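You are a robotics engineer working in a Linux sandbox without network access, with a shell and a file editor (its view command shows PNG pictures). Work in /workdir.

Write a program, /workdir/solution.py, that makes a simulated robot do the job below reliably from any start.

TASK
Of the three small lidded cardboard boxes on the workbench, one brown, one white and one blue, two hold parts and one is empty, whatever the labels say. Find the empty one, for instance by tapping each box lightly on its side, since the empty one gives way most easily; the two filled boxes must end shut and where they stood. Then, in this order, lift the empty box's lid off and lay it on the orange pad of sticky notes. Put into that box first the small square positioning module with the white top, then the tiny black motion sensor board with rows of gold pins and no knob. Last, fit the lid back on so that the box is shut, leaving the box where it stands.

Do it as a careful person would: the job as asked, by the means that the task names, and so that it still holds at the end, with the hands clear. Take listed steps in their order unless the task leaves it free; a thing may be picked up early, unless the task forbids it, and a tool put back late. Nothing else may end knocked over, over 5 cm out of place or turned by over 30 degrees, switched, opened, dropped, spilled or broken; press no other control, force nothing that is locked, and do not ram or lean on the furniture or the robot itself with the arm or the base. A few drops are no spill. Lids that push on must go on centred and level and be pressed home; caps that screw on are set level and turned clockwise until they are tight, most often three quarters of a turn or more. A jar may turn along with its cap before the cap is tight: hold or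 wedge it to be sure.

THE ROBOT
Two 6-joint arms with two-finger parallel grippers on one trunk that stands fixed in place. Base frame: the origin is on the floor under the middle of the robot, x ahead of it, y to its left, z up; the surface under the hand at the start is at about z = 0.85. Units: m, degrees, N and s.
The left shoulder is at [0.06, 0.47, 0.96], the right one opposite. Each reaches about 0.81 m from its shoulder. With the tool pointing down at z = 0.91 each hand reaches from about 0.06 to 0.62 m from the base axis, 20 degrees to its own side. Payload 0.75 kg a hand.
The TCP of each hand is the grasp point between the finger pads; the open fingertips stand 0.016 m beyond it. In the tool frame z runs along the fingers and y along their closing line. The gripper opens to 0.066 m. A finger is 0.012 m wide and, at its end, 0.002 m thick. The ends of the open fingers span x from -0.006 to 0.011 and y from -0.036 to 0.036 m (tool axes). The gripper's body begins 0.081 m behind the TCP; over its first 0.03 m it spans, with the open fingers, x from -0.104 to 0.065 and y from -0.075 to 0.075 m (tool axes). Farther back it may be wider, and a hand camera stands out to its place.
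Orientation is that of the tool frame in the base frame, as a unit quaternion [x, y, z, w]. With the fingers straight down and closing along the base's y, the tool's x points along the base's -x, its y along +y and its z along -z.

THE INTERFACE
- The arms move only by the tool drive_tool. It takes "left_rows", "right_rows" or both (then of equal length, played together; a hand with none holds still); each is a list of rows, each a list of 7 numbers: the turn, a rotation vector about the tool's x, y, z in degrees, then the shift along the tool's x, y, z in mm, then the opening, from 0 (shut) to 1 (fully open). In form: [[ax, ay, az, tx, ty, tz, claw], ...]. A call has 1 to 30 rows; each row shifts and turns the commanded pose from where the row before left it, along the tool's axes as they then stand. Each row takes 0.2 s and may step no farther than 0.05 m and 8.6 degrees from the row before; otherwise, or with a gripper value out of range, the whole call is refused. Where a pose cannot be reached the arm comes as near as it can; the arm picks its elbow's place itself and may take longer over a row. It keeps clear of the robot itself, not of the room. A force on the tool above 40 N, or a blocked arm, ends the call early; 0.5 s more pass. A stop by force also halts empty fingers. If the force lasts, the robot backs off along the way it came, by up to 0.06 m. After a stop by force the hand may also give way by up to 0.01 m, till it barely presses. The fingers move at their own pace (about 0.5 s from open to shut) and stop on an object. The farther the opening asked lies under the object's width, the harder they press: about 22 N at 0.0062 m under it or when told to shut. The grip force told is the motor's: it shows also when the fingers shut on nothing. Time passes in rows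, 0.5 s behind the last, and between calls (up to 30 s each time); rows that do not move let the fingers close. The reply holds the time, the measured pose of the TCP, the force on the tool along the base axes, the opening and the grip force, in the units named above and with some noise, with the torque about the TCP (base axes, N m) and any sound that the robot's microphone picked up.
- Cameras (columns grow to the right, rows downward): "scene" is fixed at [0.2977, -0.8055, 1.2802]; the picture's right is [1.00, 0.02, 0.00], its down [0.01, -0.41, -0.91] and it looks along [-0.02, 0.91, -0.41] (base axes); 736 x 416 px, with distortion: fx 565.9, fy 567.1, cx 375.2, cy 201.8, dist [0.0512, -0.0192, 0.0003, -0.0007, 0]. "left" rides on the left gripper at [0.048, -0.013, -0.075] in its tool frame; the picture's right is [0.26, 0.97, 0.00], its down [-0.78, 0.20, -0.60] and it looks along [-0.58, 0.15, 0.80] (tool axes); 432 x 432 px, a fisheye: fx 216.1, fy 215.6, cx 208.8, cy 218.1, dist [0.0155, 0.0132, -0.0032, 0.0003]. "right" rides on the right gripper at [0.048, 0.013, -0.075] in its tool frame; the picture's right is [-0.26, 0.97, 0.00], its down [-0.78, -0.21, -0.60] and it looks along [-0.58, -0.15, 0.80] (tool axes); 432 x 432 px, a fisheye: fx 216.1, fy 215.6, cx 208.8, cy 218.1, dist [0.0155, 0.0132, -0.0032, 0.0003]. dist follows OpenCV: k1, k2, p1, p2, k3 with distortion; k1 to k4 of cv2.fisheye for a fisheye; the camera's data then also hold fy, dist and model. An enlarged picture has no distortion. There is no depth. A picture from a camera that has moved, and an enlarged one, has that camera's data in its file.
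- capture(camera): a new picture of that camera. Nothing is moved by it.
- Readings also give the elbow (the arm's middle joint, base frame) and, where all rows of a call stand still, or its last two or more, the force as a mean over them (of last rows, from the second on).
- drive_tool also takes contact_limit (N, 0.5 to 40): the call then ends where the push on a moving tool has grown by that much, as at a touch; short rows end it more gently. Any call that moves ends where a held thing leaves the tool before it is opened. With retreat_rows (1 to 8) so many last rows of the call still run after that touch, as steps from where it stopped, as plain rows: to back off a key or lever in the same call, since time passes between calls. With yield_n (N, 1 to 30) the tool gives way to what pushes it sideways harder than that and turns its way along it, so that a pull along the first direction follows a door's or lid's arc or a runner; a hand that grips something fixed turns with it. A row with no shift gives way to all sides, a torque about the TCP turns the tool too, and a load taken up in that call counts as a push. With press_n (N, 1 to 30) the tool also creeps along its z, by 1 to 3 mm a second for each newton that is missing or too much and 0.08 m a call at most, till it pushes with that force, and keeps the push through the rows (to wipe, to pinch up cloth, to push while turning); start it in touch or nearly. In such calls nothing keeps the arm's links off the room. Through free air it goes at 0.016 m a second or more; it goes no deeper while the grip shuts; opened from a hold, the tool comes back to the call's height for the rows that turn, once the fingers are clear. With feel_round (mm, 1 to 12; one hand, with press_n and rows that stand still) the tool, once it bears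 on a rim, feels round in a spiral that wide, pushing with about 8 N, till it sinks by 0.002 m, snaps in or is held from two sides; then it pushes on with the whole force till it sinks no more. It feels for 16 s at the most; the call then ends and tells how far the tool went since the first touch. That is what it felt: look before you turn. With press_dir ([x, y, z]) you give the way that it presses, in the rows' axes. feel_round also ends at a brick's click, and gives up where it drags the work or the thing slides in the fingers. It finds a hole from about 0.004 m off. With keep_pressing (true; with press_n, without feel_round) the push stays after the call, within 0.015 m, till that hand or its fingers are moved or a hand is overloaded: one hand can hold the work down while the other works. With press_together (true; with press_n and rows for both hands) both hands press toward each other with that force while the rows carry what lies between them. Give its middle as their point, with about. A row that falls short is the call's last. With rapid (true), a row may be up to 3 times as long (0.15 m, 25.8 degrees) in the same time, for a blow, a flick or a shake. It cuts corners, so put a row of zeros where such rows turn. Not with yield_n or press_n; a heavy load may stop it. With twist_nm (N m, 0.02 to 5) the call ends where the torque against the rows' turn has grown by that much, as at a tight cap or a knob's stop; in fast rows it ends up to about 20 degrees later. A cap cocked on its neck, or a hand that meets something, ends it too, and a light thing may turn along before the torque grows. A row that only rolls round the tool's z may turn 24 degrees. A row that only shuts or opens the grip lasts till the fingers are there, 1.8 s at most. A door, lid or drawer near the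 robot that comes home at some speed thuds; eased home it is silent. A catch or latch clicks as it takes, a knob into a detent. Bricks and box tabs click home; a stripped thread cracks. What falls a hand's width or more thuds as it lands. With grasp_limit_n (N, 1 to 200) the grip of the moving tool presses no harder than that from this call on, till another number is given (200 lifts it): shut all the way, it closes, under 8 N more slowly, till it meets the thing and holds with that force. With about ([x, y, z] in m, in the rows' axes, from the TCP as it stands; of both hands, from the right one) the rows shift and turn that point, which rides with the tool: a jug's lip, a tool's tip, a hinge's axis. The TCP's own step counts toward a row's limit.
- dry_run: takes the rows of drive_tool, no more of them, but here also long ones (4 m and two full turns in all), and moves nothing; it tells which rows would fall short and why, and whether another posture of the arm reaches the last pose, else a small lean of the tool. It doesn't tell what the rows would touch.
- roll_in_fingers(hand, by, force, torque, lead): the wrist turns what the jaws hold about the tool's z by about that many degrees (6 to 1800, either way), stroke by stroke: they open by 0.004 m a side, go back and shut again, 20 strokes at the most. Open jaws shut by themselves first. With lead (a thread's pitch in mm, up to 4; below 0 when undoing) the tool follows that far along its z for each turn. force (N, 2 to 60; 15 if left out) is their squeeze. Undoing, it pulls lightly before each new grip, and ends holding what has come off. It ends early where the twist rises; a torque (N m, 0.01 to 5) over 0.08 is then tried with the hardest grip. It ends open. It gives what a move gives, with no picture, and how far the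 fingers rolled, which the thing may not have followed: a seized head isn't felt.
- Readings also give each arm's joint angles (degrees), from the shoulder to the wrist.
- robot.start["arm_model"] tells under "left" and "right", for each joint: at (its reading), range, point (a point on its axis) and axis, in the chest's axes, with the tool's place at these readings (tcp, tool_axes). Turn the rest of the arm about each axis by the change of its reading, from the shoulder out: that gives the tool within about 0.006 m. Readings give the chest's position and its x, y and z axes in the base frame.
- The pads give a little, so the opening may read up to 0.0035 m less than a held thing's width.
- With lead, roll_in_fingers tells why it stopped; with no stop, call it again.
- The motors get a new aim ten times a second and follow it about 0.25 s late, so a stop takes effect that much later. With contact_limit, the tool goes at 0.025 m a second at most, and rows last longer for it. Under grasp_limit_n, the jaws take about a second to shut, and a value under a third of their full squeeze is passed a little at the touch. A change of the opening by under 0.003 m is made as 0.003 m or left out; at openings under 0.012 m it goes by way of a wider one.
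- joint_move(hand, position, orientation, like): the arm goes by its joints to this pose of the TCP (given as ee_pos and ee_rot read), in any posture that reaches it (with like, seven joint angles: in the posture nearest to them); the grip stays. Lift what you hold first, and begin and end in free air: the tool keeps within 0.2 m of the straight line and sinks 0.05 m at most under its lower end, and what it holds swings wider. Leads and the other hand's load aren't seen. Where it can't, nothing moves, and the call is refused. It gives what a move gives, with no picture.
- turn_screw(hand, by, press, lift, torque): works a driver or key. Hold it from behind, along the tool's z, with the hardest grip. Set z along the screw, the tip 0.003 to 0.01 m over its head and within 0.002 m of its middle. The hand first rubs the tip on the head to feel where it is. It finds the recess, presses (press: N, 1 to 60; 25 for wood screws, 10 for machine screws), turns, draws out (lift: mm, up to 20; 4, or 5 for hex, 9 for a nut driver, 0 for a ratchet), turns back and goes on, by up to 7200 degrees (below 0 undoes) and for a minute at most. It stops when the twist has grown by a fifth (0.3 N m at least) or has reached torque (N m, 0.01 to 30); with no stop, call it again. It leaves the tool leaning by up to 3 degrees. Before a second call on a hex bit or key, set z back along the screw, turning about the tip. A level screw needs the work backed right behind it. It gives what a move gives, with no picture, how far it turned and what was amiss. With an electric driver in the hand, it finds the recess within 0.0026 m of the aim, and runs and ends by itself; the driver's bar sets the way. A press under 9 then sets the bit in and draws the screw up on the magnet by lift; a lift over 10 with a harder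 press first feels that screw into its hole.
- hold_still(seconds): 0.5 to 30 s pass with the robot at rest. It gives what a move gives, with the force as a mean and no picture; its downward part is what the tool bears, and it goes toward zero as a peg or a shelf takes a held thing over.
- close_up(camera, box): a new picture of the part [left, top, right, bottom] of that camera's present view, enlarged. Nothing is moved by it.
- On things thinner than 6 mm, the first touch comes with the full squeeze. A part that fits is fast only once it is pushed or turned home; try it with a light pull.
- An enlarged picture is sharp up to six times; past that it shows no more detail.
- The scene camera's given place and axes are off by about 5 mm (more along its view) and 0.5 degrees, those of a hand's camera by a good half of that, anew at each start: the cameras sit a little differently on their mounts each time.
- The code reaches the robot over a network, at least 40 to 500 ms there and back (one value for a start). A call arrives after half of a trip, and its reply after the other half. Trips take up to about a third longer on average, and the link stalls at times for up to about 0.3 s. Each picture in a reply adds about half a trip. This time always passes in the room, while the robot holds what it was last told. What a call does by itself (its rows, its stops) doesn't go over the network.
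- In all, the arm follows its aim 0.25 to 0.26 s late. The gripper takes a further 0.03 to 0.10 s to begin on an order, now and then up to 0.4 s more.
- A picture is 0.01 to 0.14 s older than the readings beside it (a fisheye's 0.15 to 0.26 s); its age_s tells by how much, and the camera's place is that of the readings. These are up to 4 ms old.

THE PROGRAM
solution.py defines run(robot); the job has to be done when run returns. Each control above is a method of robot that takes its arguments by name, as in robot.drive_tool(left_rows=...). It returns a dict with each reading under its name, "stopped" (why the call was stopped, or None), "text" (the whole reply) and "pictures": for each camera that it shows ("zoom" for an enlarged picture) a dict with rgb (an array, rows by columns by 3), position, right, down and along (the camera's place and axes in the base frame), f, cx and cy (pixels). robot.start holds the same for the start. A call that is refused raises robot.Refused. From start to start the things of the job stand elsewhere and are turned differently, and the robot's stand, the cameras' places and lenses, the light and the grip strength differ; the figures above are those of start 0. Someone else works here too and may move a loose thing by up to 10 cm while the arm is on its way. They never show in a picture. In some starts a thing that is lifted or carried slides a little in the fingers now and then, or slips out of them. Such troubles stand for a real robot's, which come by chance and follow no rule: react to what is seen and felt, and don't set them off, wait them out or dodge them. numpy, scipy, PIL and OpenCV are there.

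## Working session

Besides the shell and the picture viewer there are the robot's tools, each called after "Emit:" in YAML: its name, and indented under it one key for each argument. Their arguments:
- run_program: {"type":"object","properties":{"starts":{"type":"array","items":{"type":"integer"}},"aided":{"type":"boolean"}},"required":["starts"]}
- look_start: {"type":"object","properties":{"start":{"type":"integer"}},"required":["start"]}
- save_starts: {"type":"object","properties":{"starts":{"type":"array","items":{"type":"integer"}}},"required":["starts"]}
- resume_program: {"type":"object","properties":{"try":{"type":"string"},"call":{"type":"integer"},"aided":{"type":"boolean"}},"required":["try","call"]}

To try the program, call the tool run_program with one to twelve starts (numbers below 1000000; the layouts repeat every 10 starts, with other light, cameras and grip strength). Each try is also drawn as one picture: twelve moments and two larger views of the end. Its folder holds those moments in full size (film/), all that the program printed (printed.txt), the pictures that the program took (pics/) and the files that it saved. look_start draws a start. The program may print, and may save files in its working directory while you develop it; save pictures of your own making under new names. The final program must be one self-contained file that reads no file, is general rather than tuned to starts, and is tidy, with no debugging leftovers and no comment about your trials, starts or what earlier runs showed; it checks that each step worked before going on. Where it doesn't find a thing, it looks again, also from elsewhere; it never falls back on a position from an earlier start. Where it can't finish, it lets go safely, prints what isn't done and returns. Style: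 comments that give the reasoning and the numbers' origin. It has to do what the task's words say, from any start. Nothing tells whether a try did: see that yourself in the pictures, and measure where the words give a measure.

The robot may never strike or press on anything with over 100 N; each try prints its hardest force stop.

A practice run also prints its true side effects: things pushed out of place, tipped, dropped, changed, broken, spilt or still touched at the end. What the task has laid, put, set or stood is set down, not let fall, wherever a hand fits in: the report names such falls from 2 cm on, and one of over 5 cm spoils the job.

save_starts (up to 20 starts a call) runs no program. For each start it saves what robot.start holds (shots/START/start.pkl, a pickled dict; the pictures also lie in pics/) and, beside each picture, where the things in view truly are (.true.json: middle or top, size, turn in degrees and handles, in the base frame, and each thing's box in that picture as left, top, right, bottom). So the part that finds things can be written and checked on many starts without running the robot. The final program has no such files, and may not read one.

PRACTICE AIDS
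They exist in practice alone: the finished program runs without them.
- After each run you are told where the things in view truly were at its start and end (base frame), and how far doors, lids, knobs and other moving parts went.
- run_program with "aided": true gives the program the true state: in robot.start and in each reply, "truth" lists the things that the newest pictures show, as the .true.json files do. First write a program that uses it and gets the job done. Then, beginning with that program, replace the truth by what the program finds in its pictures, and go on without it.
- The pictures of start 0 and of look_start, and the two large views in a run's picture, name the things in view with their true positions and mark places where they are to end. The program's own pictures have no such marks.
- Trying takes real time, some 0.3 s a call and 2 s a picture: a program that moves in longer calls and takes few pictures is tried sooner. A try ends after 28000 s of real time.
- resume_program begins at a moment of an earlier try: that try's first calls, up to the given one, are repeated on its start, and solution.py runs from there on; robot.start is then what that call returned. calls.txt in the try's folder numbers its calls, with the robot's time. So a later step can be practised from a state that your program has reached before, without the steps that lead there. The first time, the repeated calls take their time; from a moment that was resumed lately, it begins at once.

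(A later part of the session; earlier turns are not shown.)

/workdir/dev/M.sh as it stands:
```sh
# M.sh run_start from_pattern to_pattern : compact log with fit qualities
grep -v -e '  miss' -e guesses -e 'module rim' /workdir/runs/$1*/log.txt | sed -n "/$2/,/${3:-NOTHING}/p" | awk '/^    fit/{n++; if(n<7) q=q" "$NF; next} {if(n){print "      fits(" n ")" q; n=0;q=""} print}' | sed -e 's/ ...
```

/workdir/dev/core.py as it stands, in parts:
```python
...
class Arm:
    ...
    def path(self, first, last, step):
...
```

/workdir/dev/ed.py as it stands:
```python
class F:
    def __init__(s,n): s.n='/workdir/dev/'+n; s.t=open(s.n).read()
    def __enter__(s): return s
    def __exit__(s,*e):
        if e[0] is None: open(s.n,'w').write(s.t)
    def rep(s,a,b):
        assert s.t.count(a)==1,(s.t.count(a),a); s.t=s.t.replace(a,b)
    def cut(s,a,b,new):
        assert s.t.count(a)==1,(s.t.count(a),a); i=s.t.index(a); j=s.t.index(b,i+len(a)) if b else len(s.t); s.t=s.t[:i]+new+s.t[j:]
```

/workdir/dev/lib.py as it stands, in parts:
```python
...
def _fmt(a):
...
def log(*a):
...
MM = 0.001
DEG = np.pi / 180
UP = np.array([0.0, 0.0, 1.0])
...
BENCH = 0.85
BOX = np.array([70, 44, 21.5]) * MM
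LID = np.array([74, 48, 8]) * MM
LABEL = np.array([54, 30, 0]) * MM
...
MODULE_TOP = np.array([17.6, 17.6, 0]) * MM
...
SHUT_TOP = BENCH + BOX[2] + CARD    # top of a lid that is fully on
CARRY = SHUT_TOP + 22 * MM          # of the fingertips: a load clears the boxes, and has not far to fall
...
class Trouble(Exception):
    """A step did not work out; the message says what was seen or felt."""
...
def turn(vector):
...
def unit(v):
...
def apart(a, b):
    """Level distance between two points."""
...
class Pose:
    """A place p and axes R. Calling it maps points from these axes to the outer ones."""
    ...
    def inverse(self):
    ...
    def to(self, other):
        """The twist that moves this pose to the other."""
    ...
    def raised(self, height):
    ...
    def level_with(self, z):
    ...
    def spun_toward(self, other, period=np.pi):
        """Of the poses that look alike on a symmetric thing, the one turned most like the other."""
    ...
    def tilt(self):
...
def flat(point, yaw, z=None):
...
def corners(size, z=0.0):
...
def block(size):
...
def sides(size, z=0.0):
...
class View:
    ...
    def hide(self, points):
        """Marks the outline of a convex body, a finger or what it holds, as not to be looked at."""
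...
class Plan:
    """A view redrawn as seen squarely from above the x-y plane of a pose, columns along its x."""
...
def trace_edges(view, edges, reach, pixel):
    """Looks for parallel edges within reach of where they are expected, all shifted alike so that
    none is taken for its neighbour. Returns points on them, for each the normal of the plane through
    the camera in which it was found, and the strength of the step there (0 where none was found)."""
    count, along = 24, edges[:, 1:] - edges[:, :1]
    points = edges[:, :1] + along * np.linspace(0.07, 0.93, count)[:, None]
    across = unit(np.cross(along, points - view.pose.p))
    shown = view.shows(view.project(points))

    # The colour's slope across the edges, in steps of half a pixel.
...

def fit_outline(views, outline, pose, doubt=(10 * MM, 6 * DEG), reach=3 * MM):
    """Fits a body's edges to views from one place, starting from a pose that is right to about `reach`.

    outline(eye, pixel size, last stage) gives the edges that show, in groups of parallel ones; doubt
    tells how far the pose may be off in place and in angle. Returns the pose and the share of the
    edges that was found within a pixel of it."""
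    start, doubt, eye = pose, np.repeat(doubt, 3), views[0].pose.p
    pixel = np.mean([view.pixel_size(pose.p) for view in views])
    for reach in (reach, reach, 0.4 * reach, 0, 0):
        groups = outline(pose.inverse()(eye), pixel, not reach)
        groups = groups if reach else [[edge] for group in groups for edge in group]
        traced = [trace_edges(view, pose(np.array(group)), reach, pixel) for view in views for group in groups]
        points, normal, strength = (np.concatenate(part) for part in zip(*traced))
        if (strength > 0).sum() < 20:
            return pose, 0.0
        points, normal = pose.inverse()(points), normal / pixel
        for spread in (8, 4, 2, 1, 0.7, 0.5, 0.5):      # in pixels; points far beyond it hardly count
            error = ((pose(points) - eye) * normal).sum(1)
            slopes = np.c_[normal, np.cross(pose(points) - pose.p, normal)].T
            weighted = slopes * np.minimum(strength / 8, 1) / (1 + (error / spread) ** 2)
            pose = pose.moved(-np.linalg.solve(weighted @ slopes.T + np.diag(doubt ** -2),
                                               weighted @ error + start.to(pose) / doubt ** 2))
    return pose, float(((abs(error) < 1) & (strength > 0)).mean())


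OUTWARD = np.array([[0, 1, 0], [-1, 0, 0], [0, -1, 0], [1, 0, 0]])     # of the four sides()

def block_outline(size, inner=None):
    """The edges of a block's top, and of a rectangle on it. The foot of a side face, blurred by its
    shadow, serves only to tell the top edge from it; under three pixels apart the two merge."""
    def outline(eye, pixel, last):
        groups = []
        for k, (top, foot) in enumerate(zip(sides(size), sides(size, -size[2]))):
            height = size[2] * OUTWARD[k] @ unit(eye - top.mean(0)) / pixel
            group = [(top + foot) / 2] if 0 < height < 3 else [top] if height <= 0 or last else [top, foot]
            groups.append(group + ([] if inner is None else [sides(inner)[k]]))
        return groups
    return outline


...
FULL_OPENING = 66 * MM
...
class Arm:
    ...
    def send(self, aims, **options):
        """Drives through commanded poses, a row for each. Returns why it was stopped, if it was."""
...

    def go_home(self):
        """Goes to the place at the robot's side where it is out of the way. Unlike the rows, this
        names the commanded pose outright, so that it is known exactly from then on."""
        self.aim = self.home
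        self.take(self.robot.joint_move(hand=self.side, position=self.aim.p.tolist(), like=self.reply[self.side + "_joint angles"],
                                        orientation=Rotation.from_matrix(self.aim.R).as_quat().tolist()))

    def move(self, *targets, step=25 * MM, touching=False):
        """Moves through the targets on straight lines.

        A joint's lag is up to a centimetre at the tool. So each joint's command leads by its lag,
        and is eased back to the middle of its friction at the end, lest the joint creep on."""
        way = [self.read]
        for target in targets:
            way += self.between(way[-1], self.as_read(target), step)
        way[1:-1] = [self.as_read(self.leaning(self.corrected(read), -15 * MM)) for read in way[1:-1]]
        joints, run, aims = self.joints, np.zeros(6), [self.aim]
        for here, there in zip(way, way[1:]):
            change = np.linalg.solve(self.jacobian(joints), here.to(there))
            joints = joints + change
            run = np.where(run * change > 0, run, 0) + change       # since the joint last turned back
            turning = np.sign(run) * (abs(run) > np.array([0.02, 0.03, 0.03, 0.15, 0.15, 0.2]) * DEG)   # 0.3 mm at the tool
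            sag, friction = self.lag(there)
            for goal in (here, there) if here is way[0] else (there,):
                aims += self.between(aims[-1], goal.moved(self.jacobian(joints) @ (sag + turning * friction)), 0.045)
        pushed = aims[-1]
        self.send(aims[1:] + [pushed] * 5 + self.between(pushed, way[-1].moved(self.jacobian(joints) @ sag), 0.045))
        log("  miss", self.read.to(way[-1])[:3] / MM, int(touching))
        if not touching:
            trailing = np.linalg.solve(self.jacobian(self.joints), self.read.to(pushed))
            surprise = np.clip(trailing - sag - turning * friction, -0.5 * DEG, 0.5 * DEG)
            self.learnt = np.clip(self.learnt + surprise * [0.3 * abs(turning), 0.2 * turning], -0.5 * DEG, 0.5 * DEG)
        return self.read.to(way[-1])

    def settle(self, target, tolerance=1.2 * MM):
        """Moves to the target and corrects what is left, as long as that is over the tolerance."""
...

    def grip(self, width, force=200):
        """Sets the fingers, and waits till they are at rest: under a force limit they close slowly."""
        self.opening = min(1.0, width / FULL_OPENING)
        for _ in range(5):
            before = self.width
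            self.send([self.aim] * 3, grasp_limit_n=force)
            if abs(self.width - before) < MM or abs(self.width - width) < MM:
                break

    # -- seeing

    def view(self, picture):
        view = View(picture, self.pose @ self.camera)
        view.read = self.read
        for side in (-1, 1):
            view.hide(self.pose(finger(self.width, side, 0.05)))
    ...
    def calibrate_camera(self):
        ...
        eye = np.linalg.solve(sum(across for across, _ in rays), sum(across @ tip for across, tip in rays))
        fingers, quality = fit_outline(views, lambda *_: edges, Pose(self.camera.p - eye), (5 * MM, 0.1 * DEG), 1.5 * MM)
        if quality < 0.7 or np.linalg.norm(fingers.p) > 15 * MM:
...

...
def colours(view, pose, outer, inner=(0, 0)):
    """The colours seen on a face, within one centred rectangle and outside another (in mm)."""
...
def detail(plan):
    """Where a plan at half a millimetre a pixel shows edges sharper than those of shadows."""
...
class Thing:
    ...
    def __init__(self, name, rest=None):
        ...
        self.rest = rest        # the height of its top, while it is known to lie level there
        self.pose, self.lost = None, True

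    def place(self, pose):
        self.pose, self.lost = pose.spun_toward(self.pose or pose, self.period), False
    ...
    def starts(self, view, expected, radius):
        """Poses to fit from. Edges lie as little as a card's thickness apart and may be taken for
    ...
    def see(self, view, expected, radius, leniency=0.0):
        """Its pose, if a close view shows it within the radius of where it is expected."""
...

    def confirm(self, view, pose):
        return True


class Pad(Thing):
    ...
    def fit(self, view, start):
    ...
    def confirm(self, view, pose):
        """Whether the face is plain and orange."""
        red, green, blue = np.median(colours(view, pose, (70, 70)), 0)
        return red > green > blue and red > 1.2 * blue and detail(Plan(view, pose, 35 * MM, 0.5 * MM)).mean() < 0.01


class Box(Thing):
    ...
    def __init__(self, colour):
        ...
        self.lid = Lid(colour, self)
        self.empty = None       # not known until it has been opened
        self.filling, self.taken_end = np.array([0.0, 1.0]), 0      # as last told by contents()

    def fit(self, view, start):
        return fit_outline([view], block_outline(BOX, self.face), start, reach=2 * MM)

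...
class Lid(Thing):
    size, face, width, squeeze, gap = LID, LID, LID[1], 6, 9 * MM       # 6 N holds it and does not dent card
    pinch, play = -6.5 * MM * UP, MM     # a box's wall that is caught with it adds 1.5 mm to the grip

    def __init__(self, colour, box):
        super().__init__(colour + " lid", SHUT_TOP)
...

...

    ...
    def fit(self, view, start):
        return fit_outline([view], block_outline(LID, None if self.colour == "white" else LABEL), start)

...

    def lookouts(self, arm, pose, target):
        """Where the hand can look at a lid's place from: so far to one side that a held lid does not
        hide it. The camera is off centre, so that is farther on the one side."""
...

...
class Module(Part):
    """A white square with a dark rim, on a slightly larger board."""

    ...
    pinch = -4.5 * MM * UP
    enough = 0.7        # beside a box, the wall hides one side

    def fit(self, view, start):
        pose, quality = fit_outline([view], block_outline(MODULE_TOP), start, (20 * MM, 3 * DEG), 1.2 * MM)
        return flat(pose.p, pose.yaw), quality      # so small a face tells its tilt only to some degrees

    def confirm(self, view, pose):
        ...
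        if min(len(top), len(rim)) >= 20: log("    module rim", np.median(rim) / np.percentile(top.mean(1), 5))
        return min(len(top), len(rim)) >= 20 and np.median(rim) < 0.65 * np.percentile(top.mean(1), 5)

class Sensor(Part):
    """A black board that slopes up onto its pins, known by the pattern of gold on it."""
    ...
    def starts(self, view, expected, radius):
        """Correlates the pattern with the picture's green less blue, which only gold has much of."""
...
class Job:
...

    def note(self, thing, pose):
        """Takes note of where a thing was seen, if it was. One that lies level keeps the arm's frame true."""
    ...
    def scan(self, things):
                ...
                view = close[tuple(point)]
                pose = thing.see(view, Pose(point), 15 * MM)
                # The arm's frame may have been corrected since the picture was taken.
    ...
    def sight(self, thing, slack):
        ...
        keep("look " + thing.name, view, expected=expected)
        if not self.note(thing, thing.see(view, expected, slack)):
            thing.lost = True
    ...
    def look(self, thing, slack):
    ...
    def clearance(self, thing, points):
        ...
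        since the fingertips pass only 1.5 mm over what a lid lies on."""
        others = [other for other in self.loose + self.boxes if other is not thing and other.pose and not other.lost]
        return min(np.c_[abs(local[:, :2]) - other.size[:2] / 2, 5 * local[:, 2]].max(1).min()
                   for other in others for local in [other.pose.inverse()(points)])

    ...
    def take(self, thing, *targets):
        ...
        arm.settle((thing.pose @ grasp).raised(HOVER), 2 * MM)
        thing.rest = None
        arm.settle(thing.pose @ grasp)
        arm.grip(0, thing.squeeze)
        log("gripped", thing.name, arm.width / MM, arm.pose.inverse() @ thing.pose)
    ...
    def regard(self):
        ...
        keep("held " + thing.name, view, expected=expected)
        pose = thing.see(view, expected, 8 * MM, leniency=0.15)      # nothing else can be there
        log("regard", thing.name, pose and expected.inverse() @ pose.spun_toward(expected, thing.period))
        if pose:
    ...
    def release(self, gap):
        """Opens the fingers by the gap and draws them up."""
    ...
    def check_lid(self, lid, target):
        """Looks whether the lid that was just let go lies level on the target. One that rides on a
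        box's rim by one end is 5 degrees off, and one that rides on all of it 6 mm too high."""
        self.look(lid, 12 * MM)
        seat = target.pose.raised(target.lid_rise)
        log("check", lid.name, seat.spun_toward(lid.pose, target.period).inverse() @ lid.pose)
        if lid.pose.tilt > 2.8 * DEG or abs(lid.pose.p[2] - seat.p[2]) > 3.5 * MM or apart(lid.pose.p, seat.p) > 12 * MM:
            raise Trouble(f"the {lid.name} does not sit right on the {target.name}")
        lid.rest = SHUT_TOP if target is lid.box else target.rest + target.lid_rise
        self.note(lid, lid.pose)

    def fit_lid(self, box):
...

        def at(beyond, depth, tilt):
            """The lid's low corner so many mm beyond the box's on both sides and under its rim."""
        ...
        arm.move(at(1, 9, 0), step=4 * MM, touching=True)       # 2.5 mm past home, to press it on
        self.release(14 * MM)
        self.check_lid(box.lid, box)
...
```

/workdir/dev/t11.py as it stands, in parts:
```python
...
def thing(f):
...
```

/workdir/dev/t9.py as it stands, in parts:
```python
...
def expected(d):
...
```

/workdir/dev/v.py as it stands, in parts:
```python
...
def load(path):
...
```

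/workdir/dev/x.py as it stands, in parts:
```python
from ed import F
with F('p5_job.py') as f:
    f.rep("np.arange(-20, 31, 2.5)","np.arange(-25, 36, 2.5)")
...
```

```bash
cd /workdir/dev && cat > /tmp/e2.py <<'EOF'
import sys; sys.path.insert(0,'/workdir/dev')
from ed import F
with F('p2_vision.py') as f:
    f.rep('''Returns the pose and the share of the
    edges that was found within a pixel of it."""''','''Returns the pose and its quality: the
    share of the edges that was found within a pixel of it, less a little for what they are off."""''')
    f.rep("return pose, float(((abs(error) < 1) & (strength > 0)).mean())","return pose, float(((abs(error) < 1) * (strength > 0) * (1 - 0.3 * error ** 2)).mean())")
    f.cut("def block_outline(",None,'''def block_outline(size, inner=None, merged=False):
    """The edges of a block's top, and of a rectangle on it. The foot of a side face, blurred by its
    shadow, serves only to tell the top edge from it; under three pixels apart the two count as one.
    Where the sides are `merged` with the top, being as bright, only their feet show."""
    def outline(eye, pixel, last):
        groups = []
        for k, (top, foot) in enumerate(zip(sides(size), sides(size, -size[2]))):
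            height = size[2] * OUTWARD[k] @ unit(eye - top.mean(0)) / pixel
            if height > 0 and merged:
                group = [foot]
            elif 0 < height < 3:
                group = [(top + foot) / 2]
            else:
                group = [top] if height <= 0 or last else [top, foot]
            groups.append(group + ([] if inner is None else [sides(inner)[k]]))
        return groups
    return outline

''')
with F('p3_arm.py') as f:
    f.rep("        log(\"  miss\", self.read.to(way[-1])[:3] / MM, int(touching))\n","        self.wait()\n        log(\"  miss\", self.read.to(way[-1])[:3] / MM, int(touching))\n")
    f.cut("    def grip(self, width, force=200):","    # -- seeing",'''    def grip(self, width, force=200):
        self.opening = min(1.0, width / FULL_OPENING)
        self.send([self.aim] * 3, grasp_limit_n=force)
        self.wait()

''')
    f.rep("    def go_home(self):",'''    def wait(self):
        """Waits till arm and fingers are at rest. Both may go on for millimetres after a call, and a
        picture is a quarter of a second older than the readings."""
        for count in range(8):
            read, width = self.read, self.width
            self.send([self.aim])
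            if np.linalg.norm(self.read.p - read.p) < 0.4 * MM and abs(self.width - width) < 0.6 * MM:
                break
            log("  waiting", (self.read.p - read.p) / MM, (self.width - width) / MM)

    def go_home(self):''')
    f.rep("for count in range(8):","for _ in range(8):")
with F('p4_find.py') as f:
    f.rep("        self.pose, self.lost = None, True\n","        self.pose, self.lost = None, True\n        self.handled, self.face_up = False, True\n")
    f.rep('''        """Whether the face is plain and orange."""
        red, green, blue = np.median(colours(view, pose, (70, 70)), 0)
        return red > green > blue and red > 1.2 * blue and detail(''','''        """Whether the face is plain and orange, or so overexposed that its colour is lost."""
        red, _, blue = np.median(colours(view, pose, (70, 70)), 0)
        return red > min(1.2 * blue, 245) and detail(''')
    f.rep("        return fit_outline([view], block_outline(BOX, self.face), start, reach=2 * MM)",
          "        # It stands level; that is leant on, since a rim with a hidden end hardly tells its tilt.\n        return fit_outline([view], block_outline(BOX, self.face), start, (10 * MM, 1.5 * DEG), 2 * MM)")
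    f.rep("        self.empty = None       # not known until it has been opened\n","        self.empty = None       # not known until it has been opened\n        self.stood, self.fittings = None, 0     # where it was before its lid was first tried on, and how often that was\n")
    f.rep("     # a box's wall that is caught with it adds 1.5 mm to the grip\n","     # a box's wall that is caught with it adds 1.5 mm to the grip\n    enough = 0.7        # one side of the white lid may not stand out from its box\n")
    f.rep('''        return fit_outline([view], block_outline(LID, None if self.colour == "white" else LABEL), start)''',
'''        if self.colour != "white":
            return fit_outline([view], block_outline(LID, LABEL), start)
        return max((fit_outline([view], block_outline(LID, merged=merged), start) for merged in (False, True)),
                   key=lambda fit: fit[1])''')
    f.rep("    enough = 0.7        # beside a box, the wall hides one side\n","")
    f.rep("    def lookouts(self, arm, pose, target):\n        return [pose.level_with(CARRY + 5",
'''    def patch(self, view, expected, radius):
        """Its place, whichever way up it lies, from the patch that it makes on the wood: one that is
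        much less orange or much darker than that, which a shadow is not, and of about its size."""
        plan = Plan(view, flat(expected.p, 0, BENCH + 3 * MM), radius + 25 * MM, 0.5 * MM)
        red, orange = plan.rgb[..., 0], np.log((plan.rgb[..., 0] + 5) / (plan.rgb[..., 2] + 5))
        if plan.shown.mean() < 0.2:
            return None
        odd = plan.shown & ((orange < 0.55 * np.median(orange[plan.shown])) | (red < 0.35 * np.median(red[plan.shown])))
        for kind, width in ((cv2.MORPH_CLOSE, 5), (cv2.MORPH_OPEN, 11)):    # fills gaps of 2 mm, drops strips of 5
            odd = cv2.morphologyEx(odd.astype(np.uint8), kind, cv2.getStructuringElement(cv2.MORPH_ELLIPSE, (width, width)))
        count, labels = cv2.connectedComponents(odd)
        for label in range(1, count):
            middle, extent, angle = cv2.minAreaRect((plan.local[labels == label] / MM).astype(np.float32))
            log("    patch", middle, extent)
            if 14 < max(extent) < 32 and np.hypot(*middle) * MM < radius:
                pose = flat(expected.p + np.r_[middle, 0] * MM, angle * DEG, BENCH + self.size[2])
                return pose.spun_toward(expected, np.pi / 2)
        return None

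    def lookouts(self, arm, pose, target):
        return [pose.level_with(CARRY + 5''')
with F('p5_job.py') as f:
    f.rep("    def note(self, thing, pose):",'''    def others(self, thing):
        return [other for other in self.loose + self.boxes if other is not thing and other.pose and not other.lost]

    def recognise(self, thing, view, expected, radius):
        """A thing's pose in a close view, or None. A part that has fallen may lie any way up; a patch
        within 10 cm of where it fell that belongs to nothing else is then taken for it."""
        pose = thing.see(view, expected, radius)
        if thing in self.parts and thing.handled:
            thing.face_up = pose is not None
            if not pose and apart(expected.p, thing.pose.p) < 0.1:
                for other in self.others(thing):
                    view.hide(other.pose(block(other.size)))
                pose = thing.patch(view, expected, radius)
        return pose

    def note(self, thing, pose):''')
    f.rep("pose = thing.see(view, Pose(point), 15 * MM)","pose = self.recognise(thing, view, Pose(point), 15 * MM)")
    f.rep("if not self.note(thing, thing.see(view, expected, slack)):","if not self.note(thing, self.recognise(thing, view, expected, slack)):")
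    f.rep("        others = [other for other in self.loose + self.boxes if other is not thing and other.pose and not other.lost]\n        return min(","        return min(")
    f.rep("for other in others for local in","for other in self.others(thing) for local in")
    f.rep('''        thing.rest = None
        arm.settle(thing.pose @ grasp)
''','''        thing.rest, thing.handled = None, True
        if thing.face_up:
            arm.settle(thing.pose @ grasp)
        else:       # its height was not seen and it may lie flat, so the fingers feel for the bench
            arm.move((thing.pose @ grasp).level_with(BENCH - 5 * MM), step=4 * MM, touching=True)
            thing.pose = thing.pose.raised(arm.pose.p[2] - BENCH)
            arm.settle(arm.pose.raised(0.7 * MM))
''')
    f.rep("        pose = thing.see(view, expected, 8 * MM, leniency=0.15)      # nothing else can be there\n",
          "        pose = thing.face_up and thing.see(view, expected, 8 * MM, leniency=0.15)      # nothing else can be there\n")
    f.cut('''        """Looks whether the lid that was just let go''',"        lid.rest = SHUT_TOP if",
'''        """Looks whether the lid that was just let go lies level on the target. One that rides on a
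        box's rim has a corner 6.5 mm too high, and is 5 degrees off unless it rides on all of it."""
        self.look(lid, 12 * MM)
        seat = target.pose.raised(target.lid_rise)
        off = abs(lid.pose(corners(LID))[:, 2] - seat.p[2]).max()
        log("check", lid.name, seat.spun_toward(lid.pose, target.period).inverse() @ lid.pose, off / MM)
        if lid.pose.tilt > 2.8 * DEG or off > 4.5 * MM or apart(lid.pose.p, seat.p) > 12 * MM:
            raise Trouble(f"the {lid.name} does not sit right on the {target.name}")
''')
    f.cut("        def at(beyond, depth, tilt):","        self.release(14 * MM)",
'''        # A failed try may have shifted the box, though by under 3 cm; this one then slides it back.
        if not box.stood or apart(box.stood.p, rim.p) > 30 * MM:
            box.stood = rim
        box.pose = box.stood.spun_toward(rim)

        def at(beyond, depth, tilt, rim=rim):
            """The lid's low corner so many mm beyond the box's on both sides and under its rim."""
            pivot = Pose(corner * (BOX / 2 + beyond * MM) - UP * depth * MM, turn(axis * tilt * DEG))
            return rim @ pivot @ Pose(UP * LID[2] - corner * BOX / 2) @ self.grip.inverse()

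        # Under 1 mm deep the corner does not hook; from 6 mm the lid rests on the rim and drags the box
        # along. It truly goes about a millimetre deeper than reckoned; further tries vary the depth.
        depth = (2.2, 1.2, 3.2)[box.fittings % 3]
        box.fittings += 1
        arm.move(at(6, -15, 13), step=15 * MM)
        arm.settle(at(6, -5, 13), 2 * MM)
        arm.settle(at(6, depth, 13))
        arm.settle(at(1, depth, 13))
        # From here on it is drawn without a step back, and too far, so that it stays in touch while it
        # is lowered. The light box slides along, and is taken back.
        arm.move(at(-3, depth, 13), touching=True)
        arm.move(*[at(-3 - 7 * k, depth + 2 * k ** 3, 13 * (1 - k)) for k in np.arange(1, 7) / 6], touching=True)
        arm.move(at(1, 5.5, 0, box.pose), step=4 * MM, touching=True)
        arm.move(at(1, 9, 0, box.pose), step=4 * MM, touching=True)     # 2.5 mm past home, to press it on
''')
EOF
python3 /tmp/e2.py && sh build.sh && python3 -c "import lib" && cat > t23.py <<'EOF'
# patch() against see() on all part looks; flipped module must not be seen
from v import *
import lib, multiprocessing as mp
def job(f):
    v,k=load(f); e=k.get('expected') or Pose(k['point']); t=Module('m') if 'module' in f else Sensor('s')
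    p=t.see(v,e,.015); q=t.patch(v,p or e,.015); return f,p,q
fs=[f for r in sys.argv[1:] for f in sorted(glob.glob(f'/workdir/runs/{r}*/views/*look_[pm]o*'))]
D=[]
for f,p,q in mp.Pool(2).map(job,fs):
    if p and q: d=p.inverse()@q; D.append([*(d.p[:2]/MM),d.yaw/DEG,'module' in f])
    else: print(f.split('start')[1].replace('views/','')[:14],'see',p and lib._fmt(p),'patch',q and lib._fmt(q))
D=np.array(D)
for m in (0,1): print(m,(D[:,3]==m).sum(),np.percentile(abs(D[D[:,3]==m,:3]),[50,90,100],axis=0).T.round(1).tolist())
EOF
python3 t23.py 032
```

```text
10/042_look_po see None patch <[422.5 110.3 856. ] yaw -14.0 tilt [0. 0.]>
10/044_look_po see None patch <[422.4 110.5 856. ] yaw -13.5 tilt [0. 0.]>
10/045_look_po see None patch <[422.3 109.5 856. ] yaw -14.0 tilt [0. 0.]>
10/046_look_po see None patch <[422.  110.1 856. ] yaw -14.0 tilt [0. 0.]>
10/047_look_po see <[429.8 107.3 837.1] yaw 76.0 tilt [0. 0.]> patch None
10/048_look_po see None patch <[422.2 110.4 856. ] yaw -14.0 tilt [0. 0.]>
10/049_look_po see None patch None
10/050_look_po see None patch <[422.1 110.5 856. ] yaw -14.0 tilt [0. 0.]>
10/052_look_po see None patch <[422.1 110.5 856. ] yaw -14.0 tilt [0. 0.]>
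10/053_look_po see None patch <[422.2 109.8 856. ] yaw -14.0 tilt [0. 0.]>
10/054_look_po see None patch <[422.3 110.7 856. ] yaw -14.0 tilt [0. 0.]>
10/056_look_po see None patch <[422.  110.4 856. ] yaw -14.0 tilt [0. 0.]>
10/057_look_po see None patch <[421.9 109.8 856. ] yaw -14.0 tilt [0. 0.]>
10/058_look_po see None patch <[422.2 110.6 856. ] yaw -14.0 tilt [0. 0.]>
10/060_look_po see None patch <[422.4 110.4 856. ] yaw -14.0 tilt [0. 0.]>
10/062_look_po see None patch <[422.  110.2 856. ] yaw -14.0 tilt [0. 0.]>
10/063_look_po see <[429.8 107.6 837.2] yaw 76.0 tilt [0. 0.]> patch None
11/108_look_po see None patch None
11/118_look_mo see <[ 376.1 -122.8  862. ] yaw 129.0 tilt [0. 0.]> patch None
12/053_look_mo see <[ 426.8 -270.5  864.7] yaw -127.5 tilt [0. 0.]> patch None
12/054_look_mo see <[ 426.9 -270.6  864. ] yaw -127.6 tilt [0. 0.]> patch None
13/047_look_po see None patch None
13/056_look_mo see <[ 390.  -118.2  859.5] yaw 25.6 tilt [0. 0.]> patch None
13/057_look_mo see <[ 390.5 -118.2  858.7] yaw 25.0 tilt [0. 0.]> patch None
15/078_look_mo see <[ 420.9 -284.6  861. ] yaw 34.8 tilt [0. 0.]> patch None
17/066_look_po see <[448.3 285.7 854.7] yaw 38.7 tilt [0. 0.]> patch None
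17/067_look_po see <[447.9 285.6 854.1] yaw 38.7 tilt [0. 0.]> patch None
18/053_look_mo see <[434.8 158.1 862.7] yaw 33.7 tilt [0. 0.]> patch None
18/054_look_mo see <[434.7 157.8 862.3] yaw 33.5 tilt [0. 0.]> patch None
19/040_look_po see None patch None
19/049_look_po see <[ 453.4 -188.4  849.4] yaw 20.7 tilt [0. 0.]> patch None
19/051_look_po see <[ 453.4 -188.5  850. ] yaw 20.5 tilt [0. 0.]> patch None
19/052_look_po see <[ 454.  -188.6  851.7] yaw 20.0 tilt [0. 0.]> patch None
19/058_look_mo see <[ 349.7 -277.3  863.2] yaw -124.2 tilt [0. 0.]> patch None
26/039_look_mo see <[406.3 109.3 864.4] yaw -131.3 tilt [0. 0.]> patch None
0 8 [[3.1, 4.6, 4.6], [0.4, 0.5, 0.6], [35.5, 40.7, 41.3]]
1 26 [[0.3, 2.0, 2.6], [0.4, 3.4, 8.9], [0.4, 0.8, 1.0]]
```

```bash
cd /workdir/dev && python3 v.py 3 0.6 032_start19:49,52 032_start17:66 032_start10:49 032_start12:54 032_start13:57; sh M.sh 032_start19 'STEP put_in' 'STEP put_in motion' | head -40
```

```text
STEP put_in module white box 183.80
plan module 3.30 right <[435.6 -71.  848.2] yaw -144.6 tilt [ 0. -0.]> 55.48
  view 39 look module
      fits(2) 0.46 1.00
  note module <[433.6 -76.2 858.2] yaw 36.5 tilt [0. 0.]> right
  view 40 look module
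      fits(16) 0.00 0.26 0.34 0.28 0.26 0.24
  note module None right
  view 41 wide
  view 42 scan module
      fits(2) 0.20 1.00
  note module <[400.7  17.  856.8] yaw 36.5 tilt [0. 0.]> right
TROUBLE the module is not where it was expected
STEP put_in module white box 195.10
plan module 17.41 right <[400.7  17.  853.2] yaw -143.5 tilt [10.   7.4]> 57.67
  view 43 look module
      fits(1) 1.00
  note module <[400.6  14.2 857.4] yaw 35.7 tilt [0. 0.]> right
  view 44 look module
      fits(1) 1.00
  note module <[400.8  14.5 857.1] yaw 35.4 tilt [0. 0.]> right
  again module <[ 0.4  0.1 -0.3] yaw -0.3 tilt [0. 0.]>
gripped module 20.00 <[-0.3 -0.9 -2.2] yaw -179.9 tilt [-12.6   0.2]>
  view 45 held module
      fits(2) 0.57 0.98
regard module <[ 6.5 -0.4 -5.2] yaw 0.4 tilt [-0.4 -0.2]>
TROUBLE the right arm was stopped: stopped in row 15 (right hand): the held thing left the tool; the commanded pose is now the mea
STEP put_in module white box 239.90
  view 46 look white box
      fits(1) 1.00
  note white box <[ 378.5 -192.1  871.9] yaw 89.0 tilt [0.1 0.3]> right
  contents white box 1.00 0.009 0.037 -2.43
  view 47 wide
  view 48 scan module
      fits(6) 0.11 0.94 0.96 0.94 0.86 1.00
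  note module <[ 454.  -182.5  843.1] yaw 23.5 tilt [ 0. -0.]> right
plan module 1.47 right <[ 454.  -182.5  838.6] yaw -156.5 tilt [-0.  0.]> 29.58
  view 49 look module
      fits(16) 0.70 0.93 0.93 0.93 0.93 0.89
  note module <[ 453.4 -188.4  849.4] yaw 20.7 tilt [0. 0.]> right
```

View /workdir/dev/m1.png

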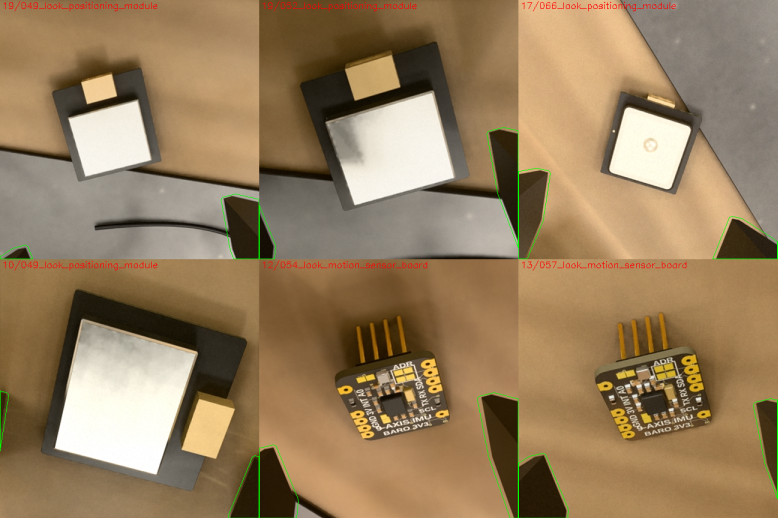

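```bash
cd /workdir/dev
cat > t24.py <<'EOF'
from v import *
import lib, multiprocessing as mp
def job(f):
    v,k=load(f); e=k.get('expected') or Pose(k['point']); t=Module('m'); out=[]
    for st in t.starts(v,e,.015):
        p,q=fit_outline([v], block_outline(MODULE_TOP), st, (20 * MM, 3 * DEG), 1.2 * MM)
        if q>.65 and t.confirm(v,flat(p.p,p.yaw)): out.append((q,p.tilt/DEG,p.p[2]/MM))
    return f,sorted(out)[::-1][:1], min(out,key=lambda o:o[1],default=None)
fs=[f for r in sys.argv[1:] for f in sorted(glob.glob(f'/workdir/runs/{r}*/views/*positioning*'))]
good=[]
for f,o,m in mp.Pool(2).map(job,fs):
    n=f.split('start')[1].replace('views/','')[:11]; s,i=int(n.split('/')[0]),int(n.split('/')[1][:3])
    if not o: continue
    if (s==10 and i>40) or (s==19 and i>47): print('flip',n,np.round(o[0],2).tolist(),np.round(m,2).tolist())
    else:
        good.append(o[0])
        if o[0][1]>4 or o[0][0]<.9: print('up',n,np.round(o[0],2).tolist())
print(len(good),np.percentile(good,[0,5,50,95,100],axis=0).T.round(2).tolist())
EOF
python3 t24.py 032 | awk 'NR<=8 || !/flip 10/'; grep -h "gripped positioning" ../runs/0[23]*/log.txt | awk '{print $4, $0}' | sort -n | cut -d' ' -f5- | cut -c1-70 | sed -n '1,8p;$p'; grep -h "gripped positioning" ../runs/0[23]*/log.txt | wc -l
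```

```text
up 10/018_scan [1.0, 4.26, 855.44]
up 10/036_look [1.0, 4.43, 855.91]
flip 10/041_scan [0.94, 19.38, 839.09] [0.94, 19.38, 839.09]
flip 10/042_look [0.76, 24.76, 845.48] [0.74, 0.28, 829.86]
flip 10/043_look [0.9, 8.47, 847.26] [0.75, 1.18, 835.61]
flip 10/044_look [0.81, 22.74, 846.66] [0.75, 0.3, 831.05]
flip 10/045_look [0.79, 1.93, 835.38] [0.76, 1.21, 835.28]
flip 10/046_look [0.8, 0.51, 830.96] [0.74, 0.36, 831.08]
up 11/107_look [1.0, 4.05, 859.44]
up 11/110_scan [0.99, 5.0, 857.47]
up 12/047_look [1.0, 4.27, 853.03]
up 12/050_held [0.98, 5.06, 900.09]
up 13/018_scan [0.99, 7.78, 857.22]
up 13/050_look [1.0, 4.1, 856.6]
up 13/053_held [1.0, 4.68, 905.15]
up 14/024_look [0.99, 4.74, 855.17]
up 15/020_scan [1.0, 5.51, 861.21]
up 17/066_look [0.99, 4.65, 854.75]
up 17/067_look [0.99, 4.54, 854.13]
up 17/069_held [0.98, 4.17, 903.25]
up 18/047_look [1.0, 4.57, 853.71]
up 18/048_look [0.99, 4.17, 853.21]
up 18/049_held [0.99, 4.16, 898.26]
up 19/039_look [1.0, 4.47, 858.22]
up 19/045_held [0.97, 5.01, 888.53]
flip 19/048_scan [0.99, 10.73, 843.11] [0.99, 10.71, 843.08]
flip 19/049_look [0.88, 15.51, 849.42] [0.73, 1.53, 829.72]
flip 19/050_look [0.82, 12.8, 851.63] [0.77, 2.44, 835.38]
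flip 19/051_look [0.91, 14.39, 849.97] [0.87, 14.37, 850.03]
flip 19/052_look [0.88, 12.18, 851.73] [0.72, 3.36, 838.83]
flip 19/053_held [0.85, 8.73, 891.44] [0.85, 8.71, 891.43]
flip 19/054_held [0.86, 9.49, 897.99] [0.75, 2.65, 897.97]
up 26/032_look [0.99, 7.32, 853.27]
up 26/033_look [0.99, 6.1, 853.57]
up 26/034_held [0.96, 5.64, 898.35]
up 26/035_held [0.98, 5.8, 904.14]
53 [[0.96, 0.97, 0.99, 1.0, 1.0], [1.61, 2.16, 3.87, 5.92, 7.78], [852.72, 853.24, 857.22, 903.62, 905.17]]
18.10 <[-0.1 -0.4 -3.7] yaw -0.0 tilt [-0.1  0.1]>
18.20 <[ 0.8  0.2 -2.8] yaw -180.0 tilt [-2.7 -0. ]>
18.20 <[-0.4  0.7 -3.8] yaw 0.0 tilt [ 0.1 -0.1]>
20.00 <[-0.3 -0.9 -2.2] yaw -179.9 tilt [-12.6   0.2]>
20.90 <[ 0.3  0.1 -5. ] yaw -0.1 tilt [-0.1 -0. ]>
20.90 <[ 0.5  0.  -4.9] yaw 0.2 tilt [-0.1  0.2]>
20.90 <[ 0.7  1.3 -4.8] yaw 0.2 tilt [-0.  -0.2]>
20.90 <[-0.4 -0.1 -4.4] yaw -0.0 tilt [0.  0.1]>
22.30 <[ 0.3 -0.8 -4.5] yaw 179.9 tilt [-0.1  0.1]>
27
```

```bash
cd /workdir/dev && cat > /tmp/e3.py <<'EOF'
import sys; sys.path.insert(0,'/workdir/dev')
from ed import F
with F('p2_vision.py') as f:
    f.rep("doubt=(10 * MM, 6 * DEG), reach=3 * MM):","doubt=(10 * MM, 6 * DEG, 6 * DEG), reach=3 * MM):")
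    f.rep("tells how far the pose may be off in place and in angle.","tells how far the pose may be off in place, tilt and spin.")
    f.rep("np.repeat(doubt, 3)","np.repeat(doubt, (3, 2, 1))")
with F('p3_arm.py') as f:
    f.rep("(5 * MM, 0.1 * DEG), 1.5 * MM)","(5 * MM, 0.1 * DEG, 0.1 * DEG), 1.5 * MM)")
with F('p4_find.py') as f:
    f.rep("(10 * MM, 1.5 * DEG), 2 * MM)","(10 * MM, 1.5 * DEG, 6 * DEG), 2 * MM)")
    f.cut("        pose, quality = fit_outline([view], block_outline(MODULE_TOP)","    def confirm(self, view, pose):\n        top, rim",
'''        # It is held level, or else the oblong shield on its underside would pass for a tilted top.
        return fit_outline([view], block_outline(MODULE_TOP), flat(start.p, start.yaw), (20 * MM, 0.05 * DEG, 6 * DEG), 1.2 * MM)

''')
EOF
python3 /tmp/e3.py && sh build.sh && cat > t24.py <<'EOF'
from v import *
import lib, multiprocessing as mp
def job(f):
    v,k=load(f); e=k.get('expected') or Pose(k['point']); t=Module('m'); out=[]
    for st in t.starts(v,e,.015):
        p,q=t.fit(v,st)
        if q>.6 and t.confirm(v,p): out.append((q,p.tilt/DEG,p.p[2]/MM))
    return f,sorted(out)[::-1][:1]
fs=[f for r in sys.argv[1:] for f in sorted(glob.glob(f'/workdir/runs/{r}*/views/*positioning*'))]
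good=[];bad=[]
for f,o in mp.Pool(2).map(job,fs):
    n=f.split('start')[1].replace('views/','')[:11]; s,i=int(n.split('/')[0]),int(n.split('/')[1][:3])
    if not o: continue
    if (s==10 and i>40) or (s==19 and i>47): bad.append(o[0][0])
    else:
        good.append(o[0])
        if o[0][0]<.9: print('up',n,np.round(o[0],2).tolist())
print(len(good),np.percentile(good,[0,5,50,95,100],axis=0).T.round(2).tolist(),np.sort(bad).round(2).tolist())
EOF
python3 t24.py 032 031_start3 031_start8
```

```text
up 10/018_scan [0.84, 0.01, 853.1]
up 10/036_look [0.76, 0.01, 854.78]
up 10/037_look [0.72, 0.01, 856.07]
up 11/015_scan [0.89, 0.01, 853.7]
up 11/107_look [0.69, 0.01, 858.41]
up 11/110_scan [0.85, 0.01, 857.31]
up 11/111_look [0.71, 0.01, 858.73]
up 11/114_held [0.9, 0.0, 900.71]
up 12/017_scan [0.85, 0.02, 855.71]
up 12/050_held [0.84, 0.01, 903.3]
up 13/018_scan [0.84, 0.0, 878.1]
up 14/024_look [0.69, 0.01, 854.02]
up 14/026_held [0.85, 0.02, 900.71]
up 15/020_scan [0.73, 0.01, 858.97]
up 15/073_look [0.6, 0.02, 855.2]
up 17/048_scan [0.89, 0.01, 856.74]
up 17/066_look [0.77, 0.01, 856.14]
up 17/067_look [0.73, 0.0, 854.22]
up 17/068_held [0.77, 0.0, 901.02]
up 18/033_scan [0.88, 0.02, 866.37]
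up 18/047_look [0.84, 0.01, 854.4]
up 19/039_look [0.65, 0.01, 857.21]
up 19/042_scan [0.63, 0.02, 856.69]
up 26/016_scan [0.77, 0.02, 852.2]
up 26/032_look [0.71, 0.0, 852.08]
up 26/033_look [0.78, 0.01, 862.68]
up 26/034_held [0.88, 0.0, 901.7]
up 26/035_held [0.88, 0.0, 907.49]
up 3/028_scan_ [0.77, 0.0, 853.37]
up 3/074_look_ [0.74, 0.01, 854.64]
up 3/083_scan_ [0.63, 0.01, 858.58]
up 3/084_look_ [0.78, 0.01, 858.29]
up 3/086_held_ [0.67, 0.02, 898.73]
up 3/090_scan_ [0.71, 0.0, 857.53]
up 3/091_look_ [0.67, 0.01, 858.11]
up 3/093_held_ [0.64, 0.02, 896.78]
up 3/094_held_ [0.65, 0.02, 902.73]
up 8/033_scan_ [0.82, 0.01, 859.13]
up 8/059_look_ [0.88, 0.01, 851.71]
up 8/060_look_ [0.71, 0.0, 852.74]
up 8/065_scan_ [0.89, 0.01, 856.56]
up 8/066_look_ [0.8, 0.01, 857.09]
up 8/068_held_ [0.73, 0.02, 897.93]
66 [[0.6, 0.65, 0.85, 0.98, 0.99], [0.0, 0.0, 0.01, 0.02, 0.03], [851.71, 852.83, 858.81, 904.1, 907.49]] [0.66, 0.67, 0.73, 0.73, 0.75, 0.75, 0.75, 0.75, 0.75, 0.75, 0.75, 0.75, 0.76, 0.76, 0.77, 0.78, 0.79, 0.8, 0.8, 0.81, 0.81, 0.81, 0.81, 0.82, 0.82, 0.84]
```

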